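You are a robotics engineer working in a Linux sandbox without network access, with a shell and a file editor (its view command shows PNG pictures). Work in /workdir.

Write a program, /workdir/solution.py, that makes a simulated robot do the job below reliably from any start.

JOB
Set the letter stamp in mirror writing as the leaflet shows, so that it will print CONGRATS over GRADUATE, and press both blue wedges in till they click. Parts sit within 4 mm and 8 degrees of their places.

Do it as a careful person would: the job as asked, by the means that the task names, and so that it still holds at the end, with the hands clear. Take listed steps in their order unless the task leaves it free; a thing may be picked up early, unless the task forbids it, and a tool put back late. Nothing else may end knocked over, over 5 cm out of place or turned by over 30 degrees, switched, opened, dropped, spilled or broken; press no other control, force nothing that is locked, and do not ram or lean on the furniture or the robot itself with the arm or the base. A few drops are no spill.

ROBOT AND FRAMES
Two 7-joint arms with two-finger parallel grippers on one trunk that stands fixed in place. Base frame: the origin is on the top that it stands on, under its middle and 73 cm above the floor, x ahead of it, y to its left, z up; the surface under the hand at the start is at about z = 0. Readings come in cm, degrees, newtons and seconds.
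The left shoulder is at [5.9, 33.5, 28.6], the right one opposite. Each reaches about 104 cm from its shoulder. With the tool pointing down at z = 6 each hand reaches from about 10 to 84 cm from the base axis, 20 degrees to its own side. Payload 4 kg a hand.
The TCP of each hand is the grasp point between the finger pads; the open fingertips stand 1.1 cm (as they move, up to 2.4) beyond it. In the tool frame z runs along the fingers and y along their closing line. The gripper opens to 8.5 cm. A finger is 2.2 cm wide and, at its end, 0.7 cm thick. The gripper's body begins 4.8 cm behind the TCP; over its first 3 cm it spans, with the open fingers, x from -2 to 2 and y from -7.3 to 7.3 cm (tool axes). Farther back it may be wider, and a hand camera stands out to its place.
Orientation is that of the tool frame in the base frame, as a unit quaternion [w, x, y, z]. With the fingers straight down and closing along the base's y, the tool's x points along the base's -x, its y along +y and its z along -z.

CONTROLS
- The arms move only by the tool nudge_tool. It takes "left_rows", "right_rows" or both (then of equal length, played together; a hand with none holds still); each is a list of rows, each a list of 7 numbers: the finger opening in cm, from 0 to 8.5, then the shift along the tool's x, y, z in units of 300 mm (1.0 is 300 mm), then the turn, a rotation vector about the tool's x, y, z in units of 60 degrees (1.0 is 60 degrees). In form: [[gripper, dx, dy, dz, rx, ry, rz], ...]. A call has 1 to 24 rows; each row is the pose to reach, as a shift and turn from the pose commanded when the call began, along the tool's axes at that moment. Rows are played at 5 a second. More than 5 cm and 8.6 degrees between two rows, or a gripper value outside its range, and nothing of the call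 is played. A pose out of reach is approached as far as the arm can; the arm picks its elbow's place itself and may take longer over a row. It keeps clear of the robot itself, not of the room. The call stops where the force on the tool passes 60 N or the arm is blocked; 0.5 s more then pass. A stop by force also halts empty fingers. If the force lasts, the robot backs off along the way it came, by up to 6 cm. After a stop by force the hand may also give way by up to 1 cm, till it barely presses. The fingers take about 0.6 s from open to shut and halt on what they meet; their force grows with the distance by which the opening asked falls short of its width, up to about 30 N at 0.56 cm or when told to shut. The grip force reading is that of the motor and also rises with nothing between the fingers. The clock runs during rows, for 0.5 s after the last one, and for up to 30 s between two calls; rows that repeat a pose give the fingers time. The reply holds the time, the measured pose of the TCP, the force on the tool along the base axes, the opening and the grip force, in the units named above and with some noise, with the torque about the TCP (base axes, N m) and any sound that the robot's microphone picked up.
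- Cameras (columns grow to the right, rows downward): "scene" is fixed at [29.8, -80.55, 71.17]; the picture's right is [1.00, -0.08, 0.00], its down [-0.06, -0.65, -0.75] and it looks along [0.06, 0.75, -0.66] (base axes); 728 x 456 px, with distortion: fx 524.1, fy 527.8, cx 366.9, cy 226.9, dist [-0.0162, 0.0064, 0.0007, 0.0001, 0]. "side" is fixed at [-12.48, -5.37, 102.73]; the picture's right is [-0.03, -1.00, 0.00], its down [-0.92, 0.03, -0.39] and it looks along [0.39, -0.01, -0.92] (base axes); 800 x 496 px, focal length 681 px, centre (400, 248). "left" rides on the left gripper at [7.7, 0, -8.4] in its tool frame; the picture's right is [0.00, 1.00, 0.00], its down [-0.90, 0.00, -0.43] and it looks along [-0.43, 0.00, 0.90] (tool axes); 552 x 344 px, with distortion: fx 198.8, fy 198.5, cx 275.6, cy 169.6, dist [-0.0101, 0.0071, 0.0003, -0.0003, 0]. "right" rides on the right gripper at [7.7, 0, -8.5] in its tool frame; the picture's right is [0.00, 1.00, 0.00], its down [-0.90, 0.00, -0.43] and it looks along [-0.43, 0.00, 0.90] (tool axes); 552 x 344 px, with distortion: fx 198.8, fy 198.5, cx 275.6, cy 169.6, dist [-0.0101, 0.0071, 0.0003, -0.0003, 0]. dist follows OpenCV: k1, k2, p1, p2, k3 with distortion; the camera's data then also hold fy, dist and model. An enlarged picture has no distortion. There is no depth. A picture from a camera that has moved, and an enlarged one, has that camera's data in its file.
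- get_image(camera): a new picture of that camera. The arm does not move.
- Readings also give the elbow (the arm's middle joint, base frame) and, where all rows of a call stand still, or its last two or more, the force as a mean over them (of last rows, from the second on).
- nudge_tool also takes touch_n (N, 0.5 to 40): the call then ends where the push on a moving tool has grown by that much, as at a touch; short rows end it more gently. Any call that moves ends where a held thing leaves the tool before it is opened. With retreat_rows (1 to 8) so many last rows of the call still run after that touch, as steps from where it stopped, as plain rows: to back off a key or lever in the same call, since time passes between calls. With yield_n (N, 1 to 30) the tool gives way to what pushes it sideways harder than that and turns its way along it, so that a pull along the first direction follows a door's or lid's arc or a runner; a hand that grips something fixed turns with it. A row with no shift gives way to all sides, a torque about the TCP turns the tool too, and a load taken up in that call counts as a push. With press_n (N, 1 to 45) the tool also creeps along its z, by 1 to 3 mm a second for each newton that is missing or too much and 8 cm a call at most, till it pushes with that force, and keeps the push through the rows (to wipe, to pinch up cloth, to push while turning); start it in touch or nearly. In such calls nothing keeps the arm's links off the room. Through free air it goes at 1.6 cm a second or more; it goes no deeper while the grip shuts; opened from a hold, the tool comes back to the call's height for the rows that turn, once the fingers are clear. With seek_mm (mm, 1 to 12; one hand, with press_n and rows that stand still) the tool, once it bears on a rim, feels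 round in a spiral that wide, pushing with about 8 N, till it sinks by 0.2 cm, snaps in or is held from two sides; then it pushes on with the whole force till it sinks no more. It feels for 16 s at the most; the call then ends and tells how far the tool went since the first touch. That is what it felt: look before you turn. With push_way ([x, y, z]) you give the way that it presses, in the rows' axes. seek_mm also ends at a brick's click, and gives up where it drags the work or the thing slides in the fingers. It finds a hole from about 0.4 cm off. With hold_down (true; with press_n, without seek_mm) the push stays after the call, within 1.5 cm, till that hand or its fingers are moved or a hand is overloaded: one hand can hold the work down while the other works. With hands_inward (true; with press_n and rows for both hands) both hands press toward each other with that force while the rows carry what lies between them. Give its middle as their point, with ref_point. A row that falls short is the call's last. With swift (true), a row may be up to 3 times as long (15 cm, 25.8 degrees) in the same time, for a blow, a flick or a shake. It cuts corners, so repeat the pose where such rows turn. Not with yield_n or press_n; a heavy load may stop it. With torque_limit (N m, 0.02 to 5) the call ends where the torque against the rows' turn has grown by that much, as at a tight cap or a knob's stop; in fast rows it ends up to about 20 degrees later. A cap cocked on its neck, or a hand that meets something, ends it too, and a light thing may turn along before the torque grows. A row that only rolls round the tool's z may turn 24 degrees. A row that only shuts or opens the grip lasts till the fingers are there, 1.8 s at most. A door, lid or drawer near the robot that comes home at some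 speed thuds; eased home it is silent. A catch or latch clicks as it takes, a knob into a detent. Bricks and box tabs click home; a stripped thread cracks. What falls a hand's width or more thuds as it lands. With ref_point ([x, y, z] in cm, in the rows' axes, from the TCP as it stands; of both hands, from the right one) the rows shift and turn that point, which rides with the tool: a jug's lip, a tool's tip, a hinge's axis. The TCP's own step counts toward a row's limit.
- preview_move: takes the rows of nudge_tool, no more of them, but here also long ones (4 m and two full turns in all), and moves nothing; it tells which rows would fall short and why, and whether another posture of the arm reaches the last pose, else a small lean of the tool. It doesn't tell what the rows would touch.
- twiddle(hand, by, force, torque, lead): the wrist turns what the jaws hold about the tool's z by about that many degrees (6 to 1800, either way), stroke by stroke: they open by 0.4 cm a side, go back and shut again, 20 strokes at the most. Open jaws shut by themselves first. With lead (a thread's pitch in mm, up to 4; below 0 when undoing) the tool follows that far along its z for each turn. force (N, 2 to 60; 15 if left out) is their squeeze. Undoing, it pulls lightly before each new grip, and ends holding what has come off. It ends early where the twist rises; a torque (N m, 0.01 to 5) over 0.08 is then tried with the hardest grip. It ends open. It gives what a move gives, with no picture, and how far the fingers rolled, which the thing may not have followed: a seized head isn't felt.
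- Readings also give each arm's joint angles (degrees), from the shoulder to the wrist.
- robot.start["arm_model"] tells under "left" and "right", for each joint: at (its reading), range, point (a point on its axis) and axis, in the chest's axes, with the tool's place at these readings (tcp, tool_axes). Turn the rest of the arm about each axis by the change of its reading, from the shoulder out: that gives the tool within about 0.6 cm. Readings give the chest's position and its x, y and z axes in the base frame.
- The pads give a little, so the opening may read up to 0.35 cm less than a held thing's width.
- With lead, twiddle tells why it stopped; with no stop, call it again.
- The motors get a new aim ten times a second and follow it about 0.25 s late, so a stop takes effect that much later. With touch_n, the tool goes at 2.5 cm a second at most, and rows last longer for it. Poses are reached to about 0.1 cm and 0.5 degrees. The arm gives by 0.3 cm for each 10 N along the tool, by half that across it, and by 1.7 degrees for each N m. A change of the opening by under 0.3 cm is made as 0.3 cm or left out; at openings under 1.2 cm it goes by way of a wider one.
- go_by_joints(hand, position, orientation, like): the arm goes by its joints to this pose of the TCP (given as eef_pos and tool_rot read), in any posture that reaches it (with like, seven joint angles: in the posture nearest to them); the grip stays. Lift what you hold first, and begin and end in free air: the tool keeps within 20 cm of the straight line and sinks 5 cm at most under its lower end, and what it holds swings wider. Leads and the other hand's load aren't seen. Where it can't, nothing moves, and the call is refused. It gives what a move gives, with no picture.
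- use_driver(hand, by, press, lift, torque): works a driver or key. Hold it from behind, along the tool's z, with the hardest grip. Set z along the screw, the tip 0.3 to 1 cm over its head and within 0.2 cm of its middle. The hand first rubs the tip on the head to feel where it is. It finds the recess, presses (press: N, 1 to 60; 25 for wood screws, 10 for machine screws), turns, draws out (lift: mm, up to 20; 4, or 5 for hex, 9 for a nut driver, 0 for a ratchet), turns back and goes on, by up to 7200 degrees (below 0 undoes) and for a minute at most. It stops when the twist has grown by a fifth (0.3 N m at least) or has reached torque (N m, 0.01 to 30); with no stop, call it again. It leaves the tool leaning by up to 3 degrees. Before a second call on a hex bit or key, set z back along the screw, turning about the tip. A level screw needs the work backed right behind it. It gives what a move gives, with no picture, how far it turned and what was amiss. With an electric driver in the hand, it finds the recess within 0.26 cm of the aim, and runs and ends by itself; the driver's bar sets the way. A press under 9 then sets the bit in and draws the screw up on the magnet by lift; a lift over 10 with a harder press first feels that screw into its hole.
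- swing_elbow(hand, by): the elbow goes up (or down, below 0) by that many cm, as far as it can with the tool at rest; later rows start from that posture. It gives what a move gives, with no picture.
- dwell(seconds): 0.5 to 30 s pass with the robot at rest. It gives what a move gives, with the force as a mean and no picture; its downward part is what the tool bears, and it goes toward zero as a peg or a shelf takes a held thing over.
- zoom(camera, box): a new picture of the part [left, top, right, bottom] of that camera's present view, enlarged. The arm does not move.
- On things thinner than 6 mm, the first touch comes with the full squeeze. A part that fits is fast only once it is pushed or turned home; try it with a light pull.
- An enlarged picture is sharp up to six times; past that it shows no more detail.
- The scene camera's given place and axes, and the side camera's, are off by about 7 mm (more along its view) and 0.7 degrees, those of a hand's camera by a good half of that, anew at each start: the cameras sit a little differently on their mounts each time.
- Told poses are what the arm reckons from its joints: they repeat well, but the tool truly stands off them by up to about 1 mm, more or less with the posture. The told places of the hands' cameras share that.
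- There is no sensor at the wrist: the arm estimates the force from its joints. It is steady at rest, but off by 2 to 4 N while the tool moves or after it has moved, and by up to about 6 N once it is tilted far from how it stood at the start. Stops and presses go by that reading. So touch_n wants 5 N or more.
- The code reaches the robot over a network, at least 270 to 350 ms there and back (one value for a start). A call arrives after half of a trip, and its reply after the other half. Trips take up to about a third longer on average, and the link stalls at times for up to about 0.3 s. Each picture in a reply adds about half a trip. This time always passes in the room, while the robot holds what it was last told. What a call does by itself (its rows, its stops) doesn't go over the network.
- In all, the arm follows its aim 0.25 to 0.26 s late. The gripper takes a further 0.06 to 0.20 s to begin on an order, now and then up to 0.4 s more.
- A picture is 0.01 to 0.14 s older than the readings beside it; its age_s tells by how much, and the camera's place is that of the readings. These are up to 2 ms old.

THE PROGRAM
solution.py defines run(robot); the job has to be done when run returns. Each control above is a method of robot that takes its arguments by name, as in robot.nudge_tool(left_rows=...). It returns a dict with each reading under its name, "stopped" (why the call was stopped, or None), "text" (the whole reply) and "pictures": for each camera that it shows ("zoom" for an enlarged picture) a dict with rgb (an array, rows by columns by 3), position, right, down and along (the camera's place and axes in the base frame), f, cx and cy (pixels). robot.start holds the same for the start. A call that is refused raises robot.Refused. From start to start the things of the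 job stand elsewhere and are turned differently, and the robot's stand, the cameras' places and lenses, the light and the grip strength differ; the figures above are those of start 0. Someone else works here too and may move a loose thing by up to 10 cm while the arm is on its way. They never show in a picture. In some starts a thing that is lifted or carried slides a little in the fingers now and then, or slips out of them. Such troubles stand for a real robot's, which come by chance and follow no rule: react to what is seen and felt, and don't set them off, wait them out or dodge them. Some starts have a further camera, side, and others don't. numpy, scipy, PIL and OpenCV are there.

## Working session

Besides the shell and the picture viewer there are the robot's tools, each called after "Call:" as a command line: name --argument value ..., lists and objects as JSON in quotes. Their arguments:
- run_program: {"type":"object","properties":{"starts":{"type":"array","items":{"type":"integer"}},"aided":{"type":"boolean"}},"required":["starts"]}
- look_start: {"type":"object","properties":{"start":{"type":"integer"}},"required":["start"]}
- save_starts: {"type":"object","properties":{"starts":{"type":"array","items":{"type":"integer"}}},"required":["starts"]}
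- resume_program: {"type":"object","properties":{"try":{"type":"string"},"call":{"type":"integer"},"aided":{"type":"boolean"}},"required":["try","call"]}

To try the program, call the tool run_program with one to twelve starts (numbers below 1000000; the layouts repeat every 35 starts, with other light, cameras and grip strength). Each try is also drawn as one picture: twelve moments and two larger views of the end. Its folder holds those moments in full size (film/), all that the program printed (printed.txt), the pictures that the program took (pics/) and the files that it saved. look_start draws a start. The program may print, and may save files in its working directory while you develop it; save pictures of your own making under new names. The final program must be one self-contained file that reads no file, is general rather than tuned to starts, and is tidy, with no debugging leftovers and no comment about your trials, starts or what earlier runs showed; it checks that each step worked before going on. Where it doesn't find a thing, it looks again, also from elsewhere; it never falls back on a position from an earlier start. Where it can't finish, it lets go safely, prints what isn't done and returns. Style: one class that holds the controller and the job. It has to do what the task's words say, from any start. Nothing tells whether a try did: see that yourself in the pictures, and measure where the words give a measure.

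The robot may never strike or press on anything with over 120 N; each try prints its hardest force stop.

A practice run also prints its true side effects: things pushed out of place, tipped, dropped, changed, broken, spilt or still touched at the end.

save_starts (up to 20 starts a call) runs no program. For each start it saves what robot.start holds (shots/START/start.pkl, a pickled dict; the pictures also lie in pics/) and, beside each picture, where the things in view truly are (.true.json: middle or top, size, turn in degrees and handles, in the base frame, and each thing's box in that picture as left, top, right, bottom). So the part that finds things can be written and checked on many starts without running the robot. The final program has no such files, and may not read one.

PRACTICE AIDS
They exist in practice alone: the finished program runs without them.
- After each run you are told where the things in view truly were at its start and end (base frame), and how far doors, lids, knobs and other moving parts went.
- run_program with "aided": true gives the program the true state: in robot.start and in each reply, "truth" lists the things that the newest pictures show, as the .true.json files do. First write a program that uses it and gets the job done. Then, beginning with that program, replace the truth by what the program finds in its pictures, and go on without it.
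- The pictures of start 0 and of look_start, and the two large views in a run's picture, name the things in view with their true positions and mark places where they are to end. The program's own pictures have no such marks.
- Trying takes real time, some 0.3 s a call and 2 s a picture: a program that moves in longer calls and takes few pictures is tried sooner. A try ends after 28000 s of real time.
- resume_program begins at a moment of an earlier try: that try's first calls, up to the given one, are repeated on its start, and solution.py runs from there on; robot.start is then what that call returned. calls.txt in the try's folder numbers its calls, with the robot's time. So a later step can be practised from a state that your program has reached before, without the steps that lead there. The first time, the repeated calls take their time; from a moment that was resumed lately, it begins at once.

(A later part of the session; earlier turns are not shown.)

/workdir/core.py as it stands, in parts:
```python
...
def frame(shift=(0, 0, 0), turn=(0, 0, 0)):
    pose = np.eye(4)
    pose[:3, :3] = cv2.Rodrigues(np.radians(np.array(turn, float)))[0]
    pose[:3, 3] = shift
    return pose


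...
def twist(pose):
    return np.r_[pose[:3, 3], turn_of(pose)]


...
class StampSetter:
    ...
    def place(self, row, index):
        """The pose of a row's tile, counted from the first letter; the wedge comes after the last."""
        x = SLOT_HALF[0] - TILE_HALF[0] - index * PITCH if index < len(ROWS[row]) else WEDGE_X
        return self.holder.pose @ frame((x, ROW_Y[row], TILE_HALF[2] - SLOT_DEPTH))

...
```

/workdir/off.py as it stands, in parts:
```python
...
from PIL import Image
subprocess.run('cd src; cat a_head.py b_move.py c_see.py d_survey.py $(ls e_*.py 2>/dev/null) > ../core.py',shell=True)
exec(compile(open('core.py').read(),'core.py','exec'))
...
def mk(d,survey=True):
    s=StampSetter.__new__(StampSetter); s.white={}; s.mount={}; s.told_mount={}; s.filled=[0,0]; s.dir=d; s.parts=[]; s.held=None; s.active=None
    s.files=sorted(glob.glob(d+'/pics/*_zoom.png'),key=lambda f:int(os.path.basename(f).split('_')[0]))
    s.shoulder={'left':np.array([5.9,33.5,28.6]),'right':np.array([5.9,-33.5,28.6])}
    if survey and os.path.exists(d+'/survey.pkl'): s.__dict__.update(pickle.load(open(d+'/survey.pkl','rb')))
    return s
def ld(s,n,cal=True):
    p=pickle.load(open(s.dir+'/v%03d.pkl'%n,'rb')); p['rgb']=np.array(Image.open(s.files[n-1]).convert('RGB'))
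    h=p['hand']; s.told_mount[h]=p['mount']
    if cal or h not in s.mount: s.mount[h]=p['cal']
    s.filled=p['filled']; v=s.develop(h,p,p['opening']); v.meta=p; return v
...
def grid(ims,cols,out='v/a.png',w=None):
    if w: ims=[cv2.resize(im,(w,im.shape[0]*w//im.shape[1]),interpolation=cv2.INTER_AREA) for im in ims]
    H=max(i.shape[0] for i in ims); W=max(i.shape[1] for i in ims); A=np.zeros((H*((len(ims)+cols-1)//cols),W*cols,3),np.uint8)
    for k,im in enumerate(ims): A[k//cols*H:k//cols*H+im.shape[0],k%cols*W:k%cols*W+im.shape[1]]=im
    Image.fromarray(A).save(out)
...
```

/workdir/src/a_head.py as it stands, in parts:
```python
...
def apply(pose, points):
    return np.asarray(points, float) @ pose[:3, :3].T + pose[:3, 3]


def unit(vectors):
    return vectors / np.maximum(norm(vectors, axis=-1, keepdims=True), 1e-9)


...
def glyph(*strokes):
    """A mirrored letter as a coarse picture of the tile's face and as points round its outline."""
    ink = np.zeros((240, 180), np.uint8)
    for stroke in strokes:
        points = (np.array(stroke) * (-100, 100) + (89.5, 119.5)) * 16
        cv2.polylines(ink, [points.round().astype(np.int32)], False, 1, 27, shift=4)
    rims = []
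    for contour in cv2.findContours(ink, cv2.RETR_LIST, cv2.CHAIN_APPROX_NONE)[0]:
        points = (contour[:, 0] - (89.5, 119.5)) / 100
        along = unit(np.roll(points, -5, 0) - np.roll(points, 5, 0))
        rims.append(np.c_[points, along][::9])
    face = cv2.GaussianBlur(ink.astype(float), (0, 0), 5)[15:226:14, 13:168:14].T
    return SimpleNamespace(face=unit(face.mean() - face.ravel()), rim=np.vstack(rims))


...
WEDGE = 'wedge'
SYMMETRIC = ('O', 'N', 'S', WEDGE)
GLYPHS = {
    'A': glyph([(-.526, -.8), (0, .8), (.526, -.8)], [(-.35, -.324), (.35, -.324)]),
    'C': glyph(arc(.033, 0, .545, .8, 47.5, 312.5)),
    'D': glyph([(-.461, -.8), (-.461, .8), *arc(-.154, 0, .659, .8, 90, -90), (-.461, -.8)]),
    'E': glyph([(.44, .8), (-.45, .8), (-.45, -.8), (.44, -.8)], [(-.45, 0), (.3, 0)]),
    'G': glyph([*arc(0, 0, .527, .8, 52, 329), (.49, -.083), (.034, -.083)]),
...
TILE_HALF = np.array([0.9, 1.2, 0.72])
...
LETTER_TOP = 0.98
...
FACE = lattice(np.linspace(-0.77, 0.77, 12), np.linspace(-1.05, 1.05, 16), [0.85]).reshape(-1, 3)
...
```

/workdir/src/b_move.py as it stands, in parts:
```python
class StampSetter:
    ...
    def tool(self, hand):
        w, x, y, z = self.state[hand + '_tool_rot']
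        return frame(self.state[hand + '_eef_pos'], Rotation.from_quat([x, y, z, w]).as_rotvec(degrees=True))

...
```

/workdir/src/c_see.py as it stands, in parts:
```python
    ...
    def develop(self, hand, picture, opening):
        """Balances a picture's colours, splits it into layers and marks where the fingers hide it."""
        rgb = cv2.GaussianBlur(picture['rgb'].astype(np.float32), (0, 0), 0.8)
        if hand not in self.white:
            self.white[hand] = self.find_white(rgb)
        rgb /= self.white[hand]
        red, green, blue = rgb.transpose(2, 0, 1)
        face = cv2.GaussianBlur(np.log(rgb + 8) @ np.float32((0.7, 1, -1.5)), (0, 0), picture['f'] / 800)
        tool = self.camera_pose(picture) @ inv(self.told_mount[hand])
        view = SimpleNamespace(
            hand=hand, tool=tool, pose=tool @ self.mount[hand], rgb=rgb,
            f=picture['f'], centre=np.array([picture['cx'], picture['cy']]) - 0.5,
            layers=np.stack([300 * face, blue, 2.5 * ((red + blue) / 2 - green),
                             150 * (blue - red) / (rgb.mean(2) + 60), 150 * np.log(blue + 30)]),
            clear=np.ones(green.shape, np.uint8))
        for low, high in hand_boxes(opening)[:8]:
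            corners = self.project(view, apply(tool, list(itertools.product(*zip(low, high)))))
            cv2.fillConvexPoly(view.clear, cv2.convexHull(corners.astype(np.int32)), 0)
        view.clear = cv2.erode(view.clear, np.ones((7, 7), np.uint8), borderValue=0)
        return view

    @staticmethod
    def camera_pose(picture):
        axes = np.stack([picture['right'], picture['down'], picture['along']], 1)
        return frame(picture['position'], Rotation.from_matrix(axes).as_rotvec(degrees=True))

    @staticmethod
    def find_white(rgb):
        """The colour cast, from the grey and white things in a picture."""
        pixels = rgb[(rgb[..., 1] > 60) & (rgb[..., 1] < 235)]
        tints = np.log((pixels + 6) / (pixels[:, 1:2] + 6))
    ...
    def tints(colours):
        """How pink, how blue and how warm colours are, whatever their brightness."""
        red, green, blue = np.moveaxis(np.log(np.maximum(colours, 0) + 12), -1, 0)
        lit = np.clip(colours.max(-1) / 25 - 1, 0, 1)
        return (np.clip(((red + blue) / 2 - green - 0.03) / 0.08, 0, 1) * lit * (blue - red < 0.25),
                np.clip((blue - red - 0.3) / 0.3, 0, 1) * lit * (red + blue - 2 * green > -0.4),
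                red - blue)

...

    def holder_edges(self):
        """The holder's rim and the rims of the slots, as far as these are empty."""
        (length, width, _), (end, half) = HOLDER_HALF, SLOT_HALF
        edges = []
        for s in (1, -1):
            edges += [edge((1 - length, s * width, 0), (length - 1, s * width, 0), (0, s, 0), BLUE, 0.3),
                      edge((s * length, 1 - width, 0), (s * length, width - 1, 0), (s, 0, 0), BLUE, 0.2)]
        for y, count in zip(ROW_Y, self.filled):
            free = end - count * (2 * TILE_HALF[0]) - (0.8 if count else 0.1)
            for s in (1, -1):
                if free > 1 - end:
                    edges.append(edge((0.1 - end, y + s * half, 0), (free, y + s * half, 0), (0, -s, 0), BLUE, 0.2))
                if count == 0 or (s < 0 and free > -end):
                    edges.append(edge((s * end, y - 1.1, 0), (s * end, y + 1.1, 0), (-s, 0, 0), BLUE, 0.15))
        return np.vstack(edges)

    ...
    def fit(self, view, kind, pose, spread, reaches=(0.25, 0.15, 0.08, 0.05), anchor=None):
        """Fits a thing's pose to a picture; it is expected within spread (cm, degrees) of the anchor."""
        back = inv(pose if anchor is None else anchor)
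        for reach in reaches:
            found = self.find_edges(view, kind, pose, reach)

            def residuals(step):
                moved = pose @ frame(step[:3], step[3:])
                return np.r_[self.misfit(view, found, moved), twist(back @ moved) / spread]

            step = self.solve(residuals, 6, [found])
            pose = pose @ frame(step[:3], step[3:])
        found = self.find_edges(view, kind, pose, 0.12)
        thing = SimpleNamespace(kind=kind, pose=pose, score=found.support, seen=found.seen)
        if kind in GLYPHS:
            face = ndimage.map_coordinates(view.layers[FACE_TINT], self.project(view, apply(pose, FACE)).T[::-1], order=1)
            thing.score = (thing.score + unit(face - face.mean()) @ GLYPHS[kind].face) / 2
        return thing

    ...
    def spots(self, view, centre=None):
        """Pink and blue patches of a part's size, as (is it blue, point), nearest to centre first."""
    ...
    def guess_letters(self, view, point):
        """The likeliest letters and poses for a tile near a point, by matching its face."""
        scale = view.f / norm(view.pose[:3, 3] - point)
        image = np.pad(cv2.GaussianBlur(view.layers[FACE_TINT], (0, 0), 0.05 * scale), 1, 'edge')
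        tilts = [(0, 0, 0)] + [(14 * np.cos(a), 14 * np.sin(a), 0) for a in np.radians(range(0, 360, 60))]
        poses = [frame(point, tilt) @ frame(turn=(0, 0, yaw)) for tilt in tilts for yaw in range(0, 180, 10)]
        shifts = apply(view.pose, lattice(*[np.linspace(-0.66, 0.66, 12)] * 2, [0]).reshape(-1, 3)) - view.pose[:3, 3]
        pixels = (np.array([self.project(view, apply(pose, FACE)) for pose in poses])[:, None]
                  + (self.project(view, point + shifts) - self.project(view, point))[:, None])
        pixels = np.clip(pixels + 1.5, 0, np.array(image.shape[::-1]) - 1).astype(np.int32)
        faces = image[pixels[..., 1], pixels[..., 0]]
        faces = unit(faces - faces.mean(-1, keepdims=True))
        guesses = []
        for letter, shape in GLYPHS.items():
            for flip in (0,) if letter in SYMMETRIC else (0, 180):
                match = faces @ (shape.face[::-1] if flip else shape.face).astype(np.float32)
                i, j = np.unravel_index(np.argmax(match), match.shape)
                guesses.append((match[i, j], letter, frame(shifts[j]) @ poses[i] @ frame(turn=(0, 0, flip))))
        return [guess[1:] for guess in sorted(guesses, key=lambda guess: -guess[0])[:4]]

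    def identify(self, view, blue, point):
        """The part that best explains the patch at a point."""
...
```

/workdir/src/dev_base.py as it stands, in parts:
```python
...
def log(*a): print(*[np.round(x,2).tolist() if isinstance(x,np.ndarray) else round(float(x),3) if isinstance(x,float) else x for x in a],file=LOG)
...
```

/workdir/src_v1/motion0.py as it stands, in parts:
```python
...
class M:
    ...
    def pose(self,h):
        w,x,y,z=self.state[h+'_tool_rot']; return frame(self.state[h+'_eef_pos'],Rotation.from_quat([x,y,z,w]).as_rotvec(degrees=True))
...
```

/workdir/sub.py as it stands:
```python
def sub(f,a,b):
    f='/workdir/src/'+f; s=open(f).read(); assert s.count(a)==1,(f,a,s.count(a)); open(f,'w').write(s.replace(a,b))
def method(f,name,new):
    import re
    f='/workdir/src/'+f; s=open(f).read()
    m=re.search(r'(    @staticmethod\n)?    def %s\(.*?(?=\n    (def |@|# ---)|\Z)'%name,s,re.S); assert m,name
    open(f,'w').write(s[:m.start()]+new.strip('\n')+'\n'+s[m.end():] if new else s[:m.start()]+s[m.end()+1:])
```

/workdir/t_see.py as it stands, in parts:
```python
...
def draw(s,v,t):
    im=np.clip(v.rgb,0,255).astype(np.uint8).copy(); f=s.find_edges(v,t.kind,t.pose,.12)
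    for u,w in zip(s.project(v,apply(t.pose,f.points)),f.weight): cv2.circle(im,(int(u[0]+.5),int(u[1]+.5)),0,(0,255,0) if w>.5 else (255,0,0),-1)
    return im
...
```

```bash
cd /workdir && cat > tr.py <<'E'
import sys,re
def short(l):
    l=re.sub(r' err \[([^,]*), ([^,]*), ([^,]*),[^\]]*\]',r' e(\1,\2,\3)',l); l=re.sub(r' \[(-?\d+\.0, ){6}-?\d+\.0\]$','',l)
    return l.replace('play ','').replace(' None','').replace(', ',',').replace('True ','').replace("{'touch_n': ",'{')[:190]
d=sys.argv[1]; k=int(sys.argv[2]); a=int(sys.argv[3]); b=int(sys.argv[4]) if len(sys.argv)>4 else 0
L=open('runs/'+d+'/log.txt').read().split('\n')
i=[i for i,l in enumerate(L) if l.startswith('TROUBLE')][k]
print('==',d); 
for l in L[i-a:i+b+1]: print(short(l))
E
python3 tr.py 015_start1 0 6 9; python3 tr.py 015_start5 0 5 6;  python3 tr.py 015_start9 0 4 6; python3 tr.py 015_start13 0 4 6; python3 tr.py 015_start5 1 9; python3 tr.py 015_start12 0 14; python3 tr.py 015_start20 0 14
```

```text
== 015_start1
right 35 t 210.7 at [15.53,20.47,7.76] e(-0.1,-0.14,0.04) F [-0.7,-1.0,-1.0] w 3.24 
view 54 right f 981.8
identify N [15.9,20.05,1.2,-0.19,0.45,68.49] s0.85 v1.00
right 2 t 213.5 at [15.87,20.32,5.66] e(-0.1,-0.13,0.07) F [-0.3,-0.1,-0.3] w 3.24 {10}
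right 4 t 215.2 at [15.93,20.29,3.62] e(-0.09,-0.06,0.11) F [-0.9,-0.4,-0.6] w 3.24 {10}
right 2 t 217.6 at [15.86,20.35,3.66] e(-0.06,-0.15,0.07) F [-0.7,-0.5,-0.6] w 0.0 
TROUBLE the letter N did not stay between the fingers t 217.6
view 55 right f 199.3
troubleview 55
right 2 t 219.9 at [15.86,20.33,3.64] e(-0.08,-0.14,0.09) F [-0.7,-0.5,-0.6] w 3.28 
right 3 t 221.4 at [15.9,20.42,8.17] e(-0.01,-0.14,0.06) F [-0.4,-1.0,-2.1] w 3.28 
STOCK {'N': 1}
right 7 t 223.8 at [32.9,11.01,27.87] e(0.01,-0.1,0.13) F [0.1,-0.2,-0.8] w 8.52 
view 56 right f 199.3
holder [-0.11,0.11,0.21,0.02,-0.26,-0.07] 1.0 1.0
view 57 right f 1188.6
== 015_start5
view 58 right f 1010.1
identify G [35.08,-29.31,0.69,0.48,-0.25,98.07] s0.90 v1.00
right 2 t 241.4 at [35.14,-29.59,5.12] e(-0.05,-0.01,0.1) F [0.6,0.2,-0.3] w 3.28 {10}
right 4 t 243.1 at [35.15,-29.63,3.15] e(0.01,-0.02,0.07) F [-0.2,0.2,-2.3] w 3.28 {10}
right 2 t 245.1 at [35.12,-29.64,3.14] e(0.02,0.01,0.08) F [-0.3,0.3,-2.1] w 0.0 
TROUBLE the letter G did not stay between the fingers t 245.1
view 59 right f 199.3
troubleview 59
right 2 t 247.5 at [35.13,-29.64,3.14] e(0.02,0.0,0.08) F [-0.2,0.4,-2.2] w 3.28 
right 3 t 249.0 at [35.16,-29.62,7.73] e(-0.04,-0.02,-0.01) F [-0.1,-0.3,-1.3] w 3.28 
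STOCK {'G': 1}
right 22 t 255.2 at [32.96,-22.87,27.9] e(0.13,-0.04,0.1) F [0.3,0.4,-1.6] w 8.52 
== 015_start9
identify G [46.27,-20.38,0.9,-1.32,0.97,-47.23] s0.99 v1.00
left 2 t 438.9 at [44.81,-18.62,5.42] e(0.03,-0.0,-0.02) F [-0.2,0.4,1.8] w 3.37 {10}
left 4 t 440.6 at [45.33,-19.2,3.52] e(-0.01,-0.04,0.03) F [-1.4,0.9,1.5] w 3.37 {10}
left 2 t 442.2 at [45.32,-19.21,3.55] e(-0.0,-0.03,0.0) F [-0.1,-2.1,-0.5] w 0.0 
TROUBLE the letter G did not stay between the fingers t 442.2
view 86 left f 199.3
troubleview 86
left 2 t 444.4 at [45.31,-19.2,3.54] e(-0.02,-0.03,0.01) F [-0.1,-2.0,-0.6] w 3.28 
left 3 t 445.8 at [44.07,-17.66,8.03] e(-0.02,-0.04,0.01) F [0.4,-1.4,-0.7] w 3.28 
STOCK {'G': 1}
left 9 t 448.5 at [33.02,-10.94,28.03] e(-0.06,-0.02,-0.03) F [1.7,-1.5,1.4] w 8.51 
== 015_start13
identify O [19.73,28.27,1.06,-7.41,-9.15,75.44] s0.99 v1.00
right 2 t 179.8 at [18.28,26.05,5.43] e(0.04,-0.02,-0.07) F [0.2,-2.0,-0.3] w 3.25 {10}
right 4 t 181.4 at [18.75,26.91,3.67] e(0.1,-0.11,-0.06) F [0.5,-2.1,0.8] w 3.25 {10}
right 2 False t 182.7 at [18.75,26.89,3.68] e(0.09,-0.1,-0.07) F [-0.1,-0.5,-0.1] w 0.0 stopped in row 2 (right hand): the held thing left the tool; the commanded pose is now the measured on
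TROUBLE the letter O did not stay between the fingers t 182.7
view 49 right f 199.3
troubleview 49
right 2 t 184.9 at [18.76,26.89,3.7] e(0.01,0.01,-0.01) F [0.0,-0.5,-0.1] w 3.28 
right 3 t 186.5 at [17.31,24.9,8.18] e(-0.01,-0.05,-0.01) F [0.8,-0.9,-0.7] w 3.28 
STOCK {'O': 1}
right 7 t 188.8 at [32.95,10.95,27.95] e(-0.05,-0.05,0.05) F [-0.5,-1.1,0.6] w 8.53 
== 015_start5
view 108 left f 978.4
identify D [24.65,35.23,1.16,-0.53,1.69,49.68] s0.70 v1.00
left 2 t 613.0 at [25.54,36.39,5.61] e(0.06,-0.09,-0.04) F [0.6,0.4,-0.5] w 3.28 {10}
left 5 t 614.9 at [25.01,35.63,3.83] e(0.0,0.01,-0.04) F [-0.8,0.0,1.1] w 3.28 {10}
left 2 t 616.6 at [25.03,35.64,3.85] e(0.01,0.02,-0.07) F [-0.6,0.1,1.2] w 2.4 
left 2 t 618.0 at [25.0,35.66,7.26] e(0.02,-0.02,-0.04) F [0.0,0.5,0.1] w 2.4 
left 25 t 624.8 at [27.51,6.31,7.26] e(0.02,-0.03,0.02) F [-0.8,0.4,-1.8] w 2.4 
view 109 left f 1090.0
grip D [-0.0,0.0,-0.0,-0.0,0.0,0.0] tight 0.438 loose 0.501 [-0.55,0.08,-0.42,0.15,4.39,-0.22]
TROUBLE the letter D does not sit well between the fingers t 624.8
== 015_start12
left 2 t 141.1 at [43.67,28.56,7.12] e(0.03,0.03,-0.01) F [-1.0,-0.1,-2.1] w 2.39 
left 20 t 146.1 at [36.21,10.91,7.0] e(0.07,-0.03,0.09) F [0.2,2.6,-2.1] w 2.39 
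view 45 left f 1043.3
grip C [-0.05,0.0,-0.02,0.02,0.39,0.09] tight 0.779 loose 0.847 [-0.16,-0.01,-0.12,0.18,-0.85,0.09]
view 46 left f 199.3
holder [0.04,-0.02,0.03,0.09,0.31,0.04] 0.969 0.539
left 1 t 148.9 at [36.68,10.94,6.46] e(-0.01,-0.05,0.06) F [0.0,0.1,0.2] w 2.39 
left 1 t 150.0 at [36.59,10.95,5.55] e(0.04,-0.04,0.07) F [-0.7,2.5,0.2] w 2.39 
left 7 t 152.2 at [36.54,10.98,4.49] e(0.05,-0.01,-0.15) F [0.1,-0.2,4.9] w 2.39 {7}
left 3 t 153.7 at [36.17,10.99,4.62] e(0.02,0.04,-0.02) F [-0.8,0.9,-0.1] w 2.39 
left 2 t 155.3 at [36.19,11.0,4.6] e(-0.0,0.05,0.0) F [-0.7,1.3,-0.1] w 2.95 
left 3 t 156.8 at [36.36,10.94,9.14] e(0.05,-0.0,-0.03) F [-0.3,-0.2,-3.3] w 2.95 
view 47 left f 1107.0
is_set False C [-0.05,-0.04,-0.08,0.33,9.95,-0.41] 0.764
TROUBLE the letter C is not down in its place t 156.8
== 015_start20
right 2 t 259.2 at [40.34,-34.0,7.05] e(-0.02,-0.04,0.08) F [-0.6,0.9,-1.8] w 2.41 
right 35 t 268.3 at [41.04,17.04,6.82] e(-0.06,-0.03,0.23) F [-0.2,-0.7,-0.1] w 2.41 
view 58 right f 1141.1
grip G [-0.11,0.01,-0.01,0.4,-1.39,-0.02] tight 0.565 loose 0.588 [0.12,-0.02,-0.03,0.6,-0.94,-0.02]
view 59 right f 199.3
holder [0.04,0.01,-0.09,0.06,-0.18,-0.02] 1.0 0.721
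right 1 t 271.3 at [41.31,17.05,6.19] e(-0.01,0.01,0.12) F [-1.0,0.3,1.4] w 2.41 
right 1 t 272.6 at [41.25,17.05,5.31] e(-0.06,-0.01,0.1) F [-0.4,1.4,0.5] w 2.41 
right 7 False t 275.0 at [41.28,17.06,4.56] e(-0.02,-0.01,-0.43) F [-0.9,1.1,2.4] w 2.41 stopped in row 7 (right hand): the force on the tool changed by as much as was asked; the commanded p
right 2 t 276.3 at [41.0,16.97,4.71] e(0.08,0.02,-0.05) F [3.1,2.6,0.4] w 2.41 
right 2 t 277.9 at [40.92,16.95,4.62] e(-0.0,0.02,0.04) F [3.3,0.9,-0.1] w 2.99 
right 3 t 279.4 at [40.81,16.95,9.12] e(-0.02,-0.05,0.04) F [-1.1,0.8,-1.7] w 2.99 
view 60 right f 1191.9
is_set False G [-0.13,0.04,0.08,3.69,-5.17,0.71] 0.226
TROUBLE the letter G is not down in its place t 279.4
```

```bash
cd /workdir && python3 tr.py 015_start1 1 4 | cut -c1-150;python3 tr.py 015_start1 2 4| cut -c1-150; python3 tr.py 015_start1 3 4| cut -c1-150;  cat > t.py <<'E'
from off import *
ims=[]
for d,n in (('12',47),('20',60),('20',58),('5',109),('5',108)):
    s=mk('runs/015_start'+d); v=ld(s,n); im=v.meta['rgb']; ims+= [im[:, 60:490], cv2.cvtColor(np.uint8(np.clip(128+(v.layers[0]-np.median(v.layers[0][130:210,230:320]))*1.0,0,255)),cv2.COLOR_GRAY2RGB)[:,60:490]]
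grid(ims,4,w=345)
E
python3 t.py
```

```text
== 015_start1
PLAN RELAY left S [5.22,-8.69,0.65,-0.33,-0.19,59.11] s0.82 v1.00 cost 1.11 grip [-0.0,-0.87,2.44,23.51,-23.51,87.75] open 2.7 16.1s
left 42 t 372.2 at [7.9,-10.29,7.73] e(-0.32,-0.0,0.03) F [1.5,0.8,-0.5] w 2.72 
view 78 left f 1041.4
identify G [5.26,-8.83,0.72,-0.73,1.5,-121.08] s0.59 v1.00
TROUBLE the letter S is not where it was seen t 372.2
== 015_start1
PLAN RELAY left S [5.44,-8.85,0.9,-0.99,-0.72,59.04] s0.79 v1.00 cost 1.184 grip [-0.0,-1.2,2.22,35.18,-35.18,84.92] open 2.7 7.6s
left 13 t 389.8 at [10.13,-11.74,7.6] e(0.06,0.05,0.01) F [2.1,-0.4,2.2] w 2.72 
view 82 left f 1108.0
identify A [5.22,-8.81,0.79,3.92,2.09,59.35] s0.60 v1.00
TROUBLE the letter S is not where it was seen t 389.8
== 015_start1
view 132 left f 1185.4
is_set E [0.0,0.06,0.07,-0.39,-2.15,0.1] 0.858
DONE E 27.668
FILL 1 wedge t 772.4
TROUBLE no way was found to grip a wedge t 772.4
```

View /workdir/v/a.png

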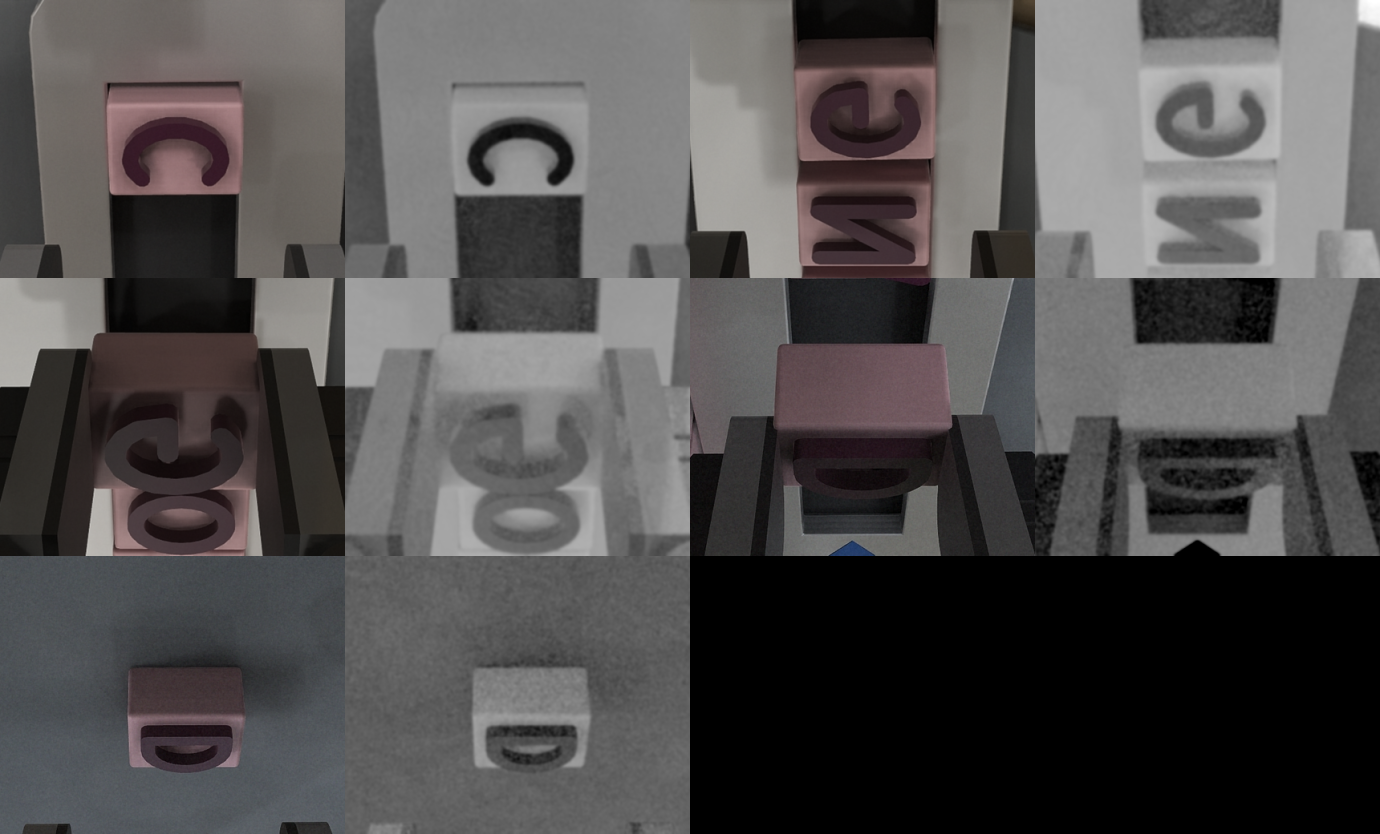

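```bash
cd /workdir && cat > ds.py <<'E'
from off import *
import re
DOWN=frame(turn=(0,180,0))
def arr(l,k=0): return np.array(eval(re.findall(r'\[[^\]]*\]',l)[k]))
def P(t): return frame(t[:3],t[3:])
def items(d):
    out=[]; n=0; survey=True; plan=None; prev=''
    for l in open(d+'/log.txt'):
        w=l.split()
        if w[0]=='view': n=int(w[1])
        if w[0]=='FILL': row=int(w[1]); survey=False
        if w[0]=='PLAN': plan=dict(kind=w[3],pose=P(arr(l)),grip=P(arr(l[l.index('grip'):]))@DOWN); fresh=True; ng=0
        if w[0]=='STOCK': fresh=False
        if w[0]=='identify':
            if plan and fresh: out.append(dict(d=d,n=n,t='hover',kind=plan['kind'],pose=plan['pose'],found=P(arr(l)),said=w[1],grip=plan['grip'])); fresh=False
            else: out.append(dict(d=d,n=n,t='far',kind=w[1],pose=P(arr(l))))
        if w[0]=='grip' and not ng: out.append(dict(d=d,n=n,t='grip',kind=w[1],grip=plan['grip'])); ng=1
        if w[0]=='is_set': out.append(dict(d=d,n=n,t='set',kind=w[2],row=row))
    return out
def views(t,runs,step=1):
    for d in runs:
        s=mk(d); s.holder=SimpleNamespace(pose=None)
        for it in [i for i in items(d) if i['t']==t][::step]:
            v=ld(s,it['n']); s.holder.pose=v.meta['holder']
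            if t=='grip': it['pose']=v.tool@inv(it['grip'])
            if t=='set': it['pose']=s.place(it['row'],s.filled[it['row']])
            yield s,v,it
RUNS=sorted(glob.glob('runs/01[45]_*'))
E
cat > t.py <<'E'
from ds import *
ims=[]
sel=[('12',47),('20',60),('20',58),('5',109),('1',78),('1',82),('9',85),('13',48)]
for d,n in sel:
    s=mk('runs/015_start'+d); v=ld(s,n); L=cv2.GaussianBlur(np.log(v.rgb+8),(0,0),v.f/800); r,g,b=L.transpose(2,0,1)
    pink=s.tints(v.rgb)[0]>.7; u=r-b; uf=np.median(u[pink]); print(d,n,np.round(np.percentile(u[pink],[10,50,90]),2))
    col=[v.meta['rgb']]
    for A in (g-.8*b,g-.8*b+1.5*np.minimum(u-uf,0),g-.6*b+1.5*np.minimum(u-uf,0)):
        col.append(cv2.cvtColor(np.uint8(np.clip(180+(A-np.percentile(A[pink],70))*300,0,255)),cv2.COLOR_GRAY2RGB))
    ims+=[c[30:310,136:416] for c in col]
grid(ims,8,w=175)
E
python3 t.py
```

```text
12 47 [0.13 0.15 0.21]
20 60 [0.07 0.11 0.24]
20 58 [0.01 0.09 0.18]
5 109 [0.11 0.17 0.18]
1 78 [0.1  0.26 0.38]
1 82 [0.11 0.37 0.38]
9 85 [0.13 0.16 0.18]
13 48 [0.08 0.11 0.14]
```

View /workdir/v/a.png

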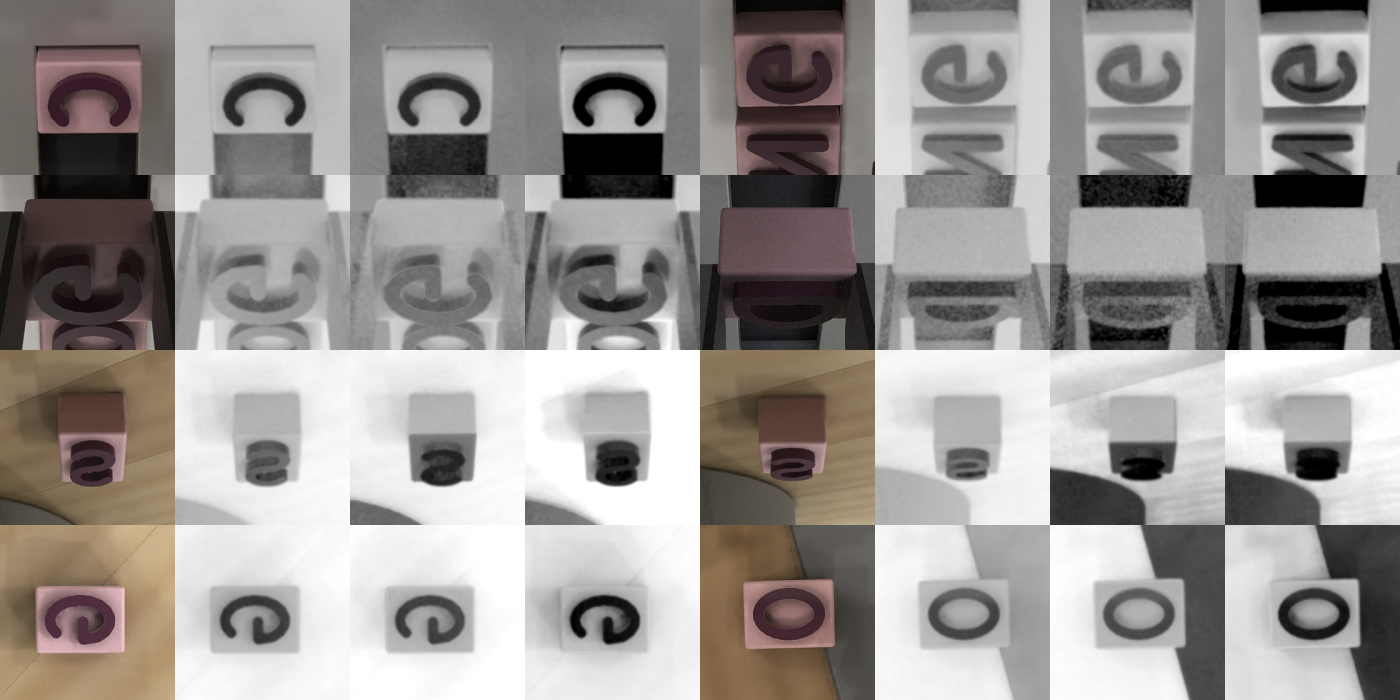

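```bash
cd /workdir && python3 - <<'E'
from sub import *
sub('a_head.py','''    face = cv2.GaussianBlur(ink.astype(float), (0, 0), 5)[15:226:14, 13:168:14].T
    return SimpleNamespace(face=unit(face.mean() - face.ravel()), rim=np.vstack(rims))''','''    return SimpleNamespace(ink=cv2.GaussianBlur(ink.astype(np.float32), (0, 0), 5), rim=np.vstack(rims))''')
sub('a_head.py',"as a coarse picture of","as a picture of")
sub('c_see.py',"""        face = cv2.GaussianBlur(np.log(rgb + 8) @ np.float32((0.7, 1, -1.5)), (0, 0), picture['f'] / 800)
""","""        logs = cv2.GaussianBlur(np.log(rgb + 8), (0, 0), picture['f'] / 800)
        glare = np.minimum(logs[..., 0] - logs[..., 2] - KK[1], 0)
        face = logs[..., 1] - KK[0] * logs[..., 2] + KK[2] * glare + KK[3]*logs[...,0]
""")
sub('c_see.py',"""@ GLYPHS[kind].face) / 2""","""@ self.face(kind, apply(inv(pose), view.pose[:3, 3]))) / 2""")
sub('c_see.py',"""    def holder_edges""",'''    @staticmethod
    def face(letter, eye):
        """The pattern of light and dark that a raised letter makes on its tile, seen from the point eye."""
        smear = np.linspace(-0.5, 0.5, 5)[:, None, None] * (LETTER_TOP - TILE_HALF[2]) * eye[:2] / max(eye[2], 1)
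        pixels = np.float32(100 * (FACE[:, :2] + smear) + (89.5, 119.5))
        ink = cv2.remap(GLYPHS[letter].ink, pixels, None, cv2.INTER_LINEAR).max(0)
        return unit(ink.mean() - ink)

    def holder_edges''')
sub('c_see.py',"""        for letter, shape in GLYPHS.items():
            for flip in (0,) if letter in SYMMETRIC else (0, 180):
                match = faces @ (shape.face[::-1] if flip else shape.face).astype(np.float32)
                i, j = np.unravel_index(np.argmax(match), match.shape)
                guesses.append((match[i, j], letter, frame(shifts[j]) @ poses[i] @ frame(turn=(0, 0, flip))))
""","""        eyes = [apply(inv(pose), view.pose[:3, 3]) for pose in poses]
        for letter in GLYPHS:
            for s in (1,) if letter in SYMMETRIC else (1, -1):
                match = np.einsum('ijk,ik->ij', faces, [self.face(letter, eye * (s, s, 1))[::s] for eye in eyes])
                i, j = np.unravel_index(np.argmax(match), match.shape)
                guesses.append((match[i, j], letter, frame(shifts[j]) @ poses[i] @ np.diag((s, s, 1, 1))))
""")
E
cat > t.py <<'E'
import off
from ds import *
off.KK=eval(sys.argv[1])
def pc(x): return np.round(np.percentile(x,[0,2,10,50]),2)
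t0=time.time()
for t,step in (('far',5),('hover',2)):
    sc=[];bad=[]
    for s,v,it in views(t,RUNS,step):
        if it['kind']==WEDGE: continue
        sp=[q for q in s.spots(v,np.r_[it['pose'][:2,3],1]) if not q[0]]
        if not sp: continue
        p=s.identify(v,*sp[0]); sc.append(p.score)
        if p.kind!=it['kind']: bad.append((it['d'][-3:],it['n'],it['kind'],p.kind,round(p.score,2)))
    print(off.KK,t,len(sc),pc(sc),bad)
for t in ('grip','set'):
    sc=[]
    for s,v,it in views(t,RUNS,2):
        if it['kind']==WEDGE: continue
        sc.append(max(s.fit(v,it['kind'],it['pose']@frame((x,0,0)),(.3,.1,.01,.3,1,1)).score for x in (-.25,0,.25)))
    print(off.KK,t,len(sc),pc(sc))
print(time.time()-t0)
E
(timeout 550 python3 t.py "(1.5,0,0,.7)" > o1 & timeout 550 python3 t.py "(.8,.1,2,0)" > o2; wait); cat o1 o2
```

```text
(1.5, 0, 0, 0.7) far 51 [0.45 0.57 0.86 0.93] []
(1.5, 0, 0, 0.7) hover 97 [0.8  0.83 0.87 0.94] []
(1.5, 0, 0, 0.7) grip 84 [0.53 0.53 0.6  0.77]
(1.5, 0, 0, 0.7) set 84 [0.58 0.77 0.8  0.85]
78.26170706748962
(0.8, 0.1, 2, 0) far 51 [0.36 0.57 0.87 0.93] [('rt6', 25, 'N', 'G', np.float64(0.36))]
(0.8, 0.1, 2, 0) hover 97 [0.75 0.82 0.9  0.94] []
(0.8, 0.1, 2, 0) grip 84 [0.46 0.52 0.64 0.78]
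(0.8, 0.1, 2, 0) set 84 [0.59 0.76 0.81 0.85]
78.08742952346802
```

```bash
cd /workdir && (timeout 250 python3 t.py "(.65,.12,2,0)" > o1 & timeout 250 python3 t.py "(1.0,.12,2,.3)" > o2; wait); cat o1 o2;(timeout 250 python3 t.py "(.7,.16,1.5,0)" > o1 & timeout 250 python3 t.py "(.5,.14,2,0)" > o2; wait); cat o1 o2
```

```text
(0.65, 0.12, 2, 0) far 51 [0.43 0.55 0.87 0.93] []
(0.65, 0.12, 2, 0) hover 97 [0.77 0.85 0.89 0.94] []
(0.65, 0.12, 2, 0) grip 84 [0.48 0.52 0.6  0.75]
(0.65, 0.12, 2, 0) set 84 [0.59 0.73 0.8  0.84]
68.67320990562439
(1.0, 0.12, 2, 0.3) far 51 [0.36 0.55 0.86 0.92] [('rt6', 25, 'N', 'G', np.float64(0.36))]
(1.0, 0.12, 2, 0.3) hover 97 [0.76 0.83 0.89 0.94] []
(1.0, 0.12, 2, 0.3) grip 84 [0.45 0.53 0.63 0.77]
(1.0, 0.12, 2, 0.3) set 84 [0.59 0.75 0.81 0.85]
69.0615587234497
(0.7, 0.16, 1.5, 0) far 51 [0.44 0.57 0.87 0.92] []
(0.7, 0.16, 1.5, 0) hover 97 [0.8  0.86 0.89 0.94] []
(0.7, 0.16, 1.5, 0) grip 84 [0.51 0.55 0.61 0.76]
(0.7, 0.16, 1.5, 0) set 84 [0.59 0.75 0.81 0.84]
75.76187467575073
(0.5, 0.14, 2, 0) far 51 [0.43 0.56 0.86 0.93] []
(0.5, 0.14, 2, 0) hover 97 [0.77 0.85 0.88 0.93] []
(0.5, 0.14, 2, 0) grip 84 [0.5  0.52 0.56 0.72]
(0.5, 0.14, 2, 0) set 84 [0.6  0.72 0.79 0.84]
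76.15919780731201
```

```bash
cd /workdir && python3 - <<'E'
from sub import *
sub('c_see.py',"- KK[1], 0)","- 0.15, 0)")
sub('c_see.py',"logs[..., 1] - KK[0] * logs[..., 2] + KK[2] * glare + KK[3]*logs[...,0]","logs[..., 1] - 0.75 * logs[..., 2] + 1.5 * glare")
E
cat > t.py <<'E'
from ds import *
ims=[]
for t in ('grip','set'):
    R=[]
    for s,v,it in views(t,RUNS):
        p=max((s.fit(v,it['kind'],it['pose']@frame((x,0,0)),(.3,.1,.003,.1,.1,1),anchor=it['pose']) for x in (-.3,0,.3)),key=lambda p:p.score)
        e=twist(inv(it['pose'])@p.pose); sg=np.sign(apply(inv(it['pose']),v.pose[:3,3])[0]); R.append((*e,p.score,sg,v.hand=='left'))
        if abs(e[0])>.2 or p.score<.55:
            print(t,it['d'][-3:],it['n'],it['kind'],v.hand,'cam',sg,np.round(e,2),round(p.score,2))
            if t=='grip': v.meta['rgb']=np.uint8(np.clip(v.meta['rgb']*2.,0,255)); ims.append(draw(s,v,SimpleNamespace(kind=it['kind'],pose=it['pose']))[:,90:460])
    R=np.array(R); print(t,len(R),'x*cam mean',[np.round((R[:,0]*R[:,7])[R[:,8]==h].mean(),2) for h in (1,0)],'std',R[:,:7].std(0))
grid(ims[:16],4,w=340)
E
python3 t.py
```

```text
grip rt2 108 U left cam -1.0 [ 0.28  0.04  0.    0.    0.06 -0.31] 0.69
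grip rt6 82 S left cam 1.0 [-0.15  0.04 -0.    0.01  0.01  0.26] 0.54
grip rt7 79 wedge right cam 1.0 [-0.22 -0.03 -0.    0.   -0.    0.32] 0.69
grip t10 99 D right cam -1.0 [-0.32  0.05 -0.    0.   -0.03 -0.45] 0.72
grip t10 103 U right cam -1.0 [-0.28  0.05 -0.    0.01 -0.06 -0.08] 0.8
grip t10 107 A right cam -1.0 [-0.24  0.06 -0.   -0.   -0.08  0.18] 0.69
grip t13 63 G right cam 1.0 [ 0.23 -0.02  0.    0.01 -0.02 -0.14] 0.81
grip t13 71 A right cam -1.0 [-0.21  0.03 -0.    0.02 -0.08 -0.8 ] 0.78
grip t13 90 G right cam -1.0 [-0.24  0.03 -0.    0.02 -0.02 -0.83] 0.67
grip rt5 109 D left cam 1.0 [-0.02  0.01 -0.   -0.01  0.06 -0.07] 0.52
grip rt9 51 O left cam -1.0 [ 0.01 -0.03 -0.   -0.01 -0.01 -0.13] 0.54
grip rt9 55 N left cam -1.0 [-0.17 -0.04 -0.   -0.03  0.02 -0.41] 0.54
grip rt9 63 R left cam -1.0 [-0.25  0.11 -0.   -0.03 -0.03  2.19] 0.62
grip 186 x*cam mean [np.float64(-0.01), np.float64(0.0)] std [0.1  0.05 0.   0.01 0.03 0.38 0.08]
set rt4 100 D right cam -1.0 [-0.2  -0.01 -0.   -0.   -0.   -0.16] 0.84
set rt7 121 wedge left cam 1.0 [-0.29  0.    0.    0.01  0.06 -0.51] 0.6
set t13 65 G right cam 1.0 [-0.2   0.02  0.   -0.01 -0.04 -0.83] 0.82
set t20 60 G right cam -1.0 [-0.64 -0.01 -0.   -0.    0.    0.88] 0.87
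set t20 83 G right cam 1.0 [-0.27 -0.1   0.   -0.04 -0.01 -5.71] 0.58
set rt8 56 N left cam -1.0 [-0.21 -0.04  0.   -0.01 -0.01  1.26] 0.86
set rt9 83 wedge left cam -1.0 [-0.2   0.06  0.    0.01 -0.01 -0.25] 0.79
set rt9 120 E right cam -1.0 [-0.22 -0.01 -0.    0.02 -0.02 -0.29] 0.9
set 185 x*cam mean [np.float64(0.02), np.float64(0.04)] std [0.09 0.04 0.   0.01 0.02 0.69 0.06]
```

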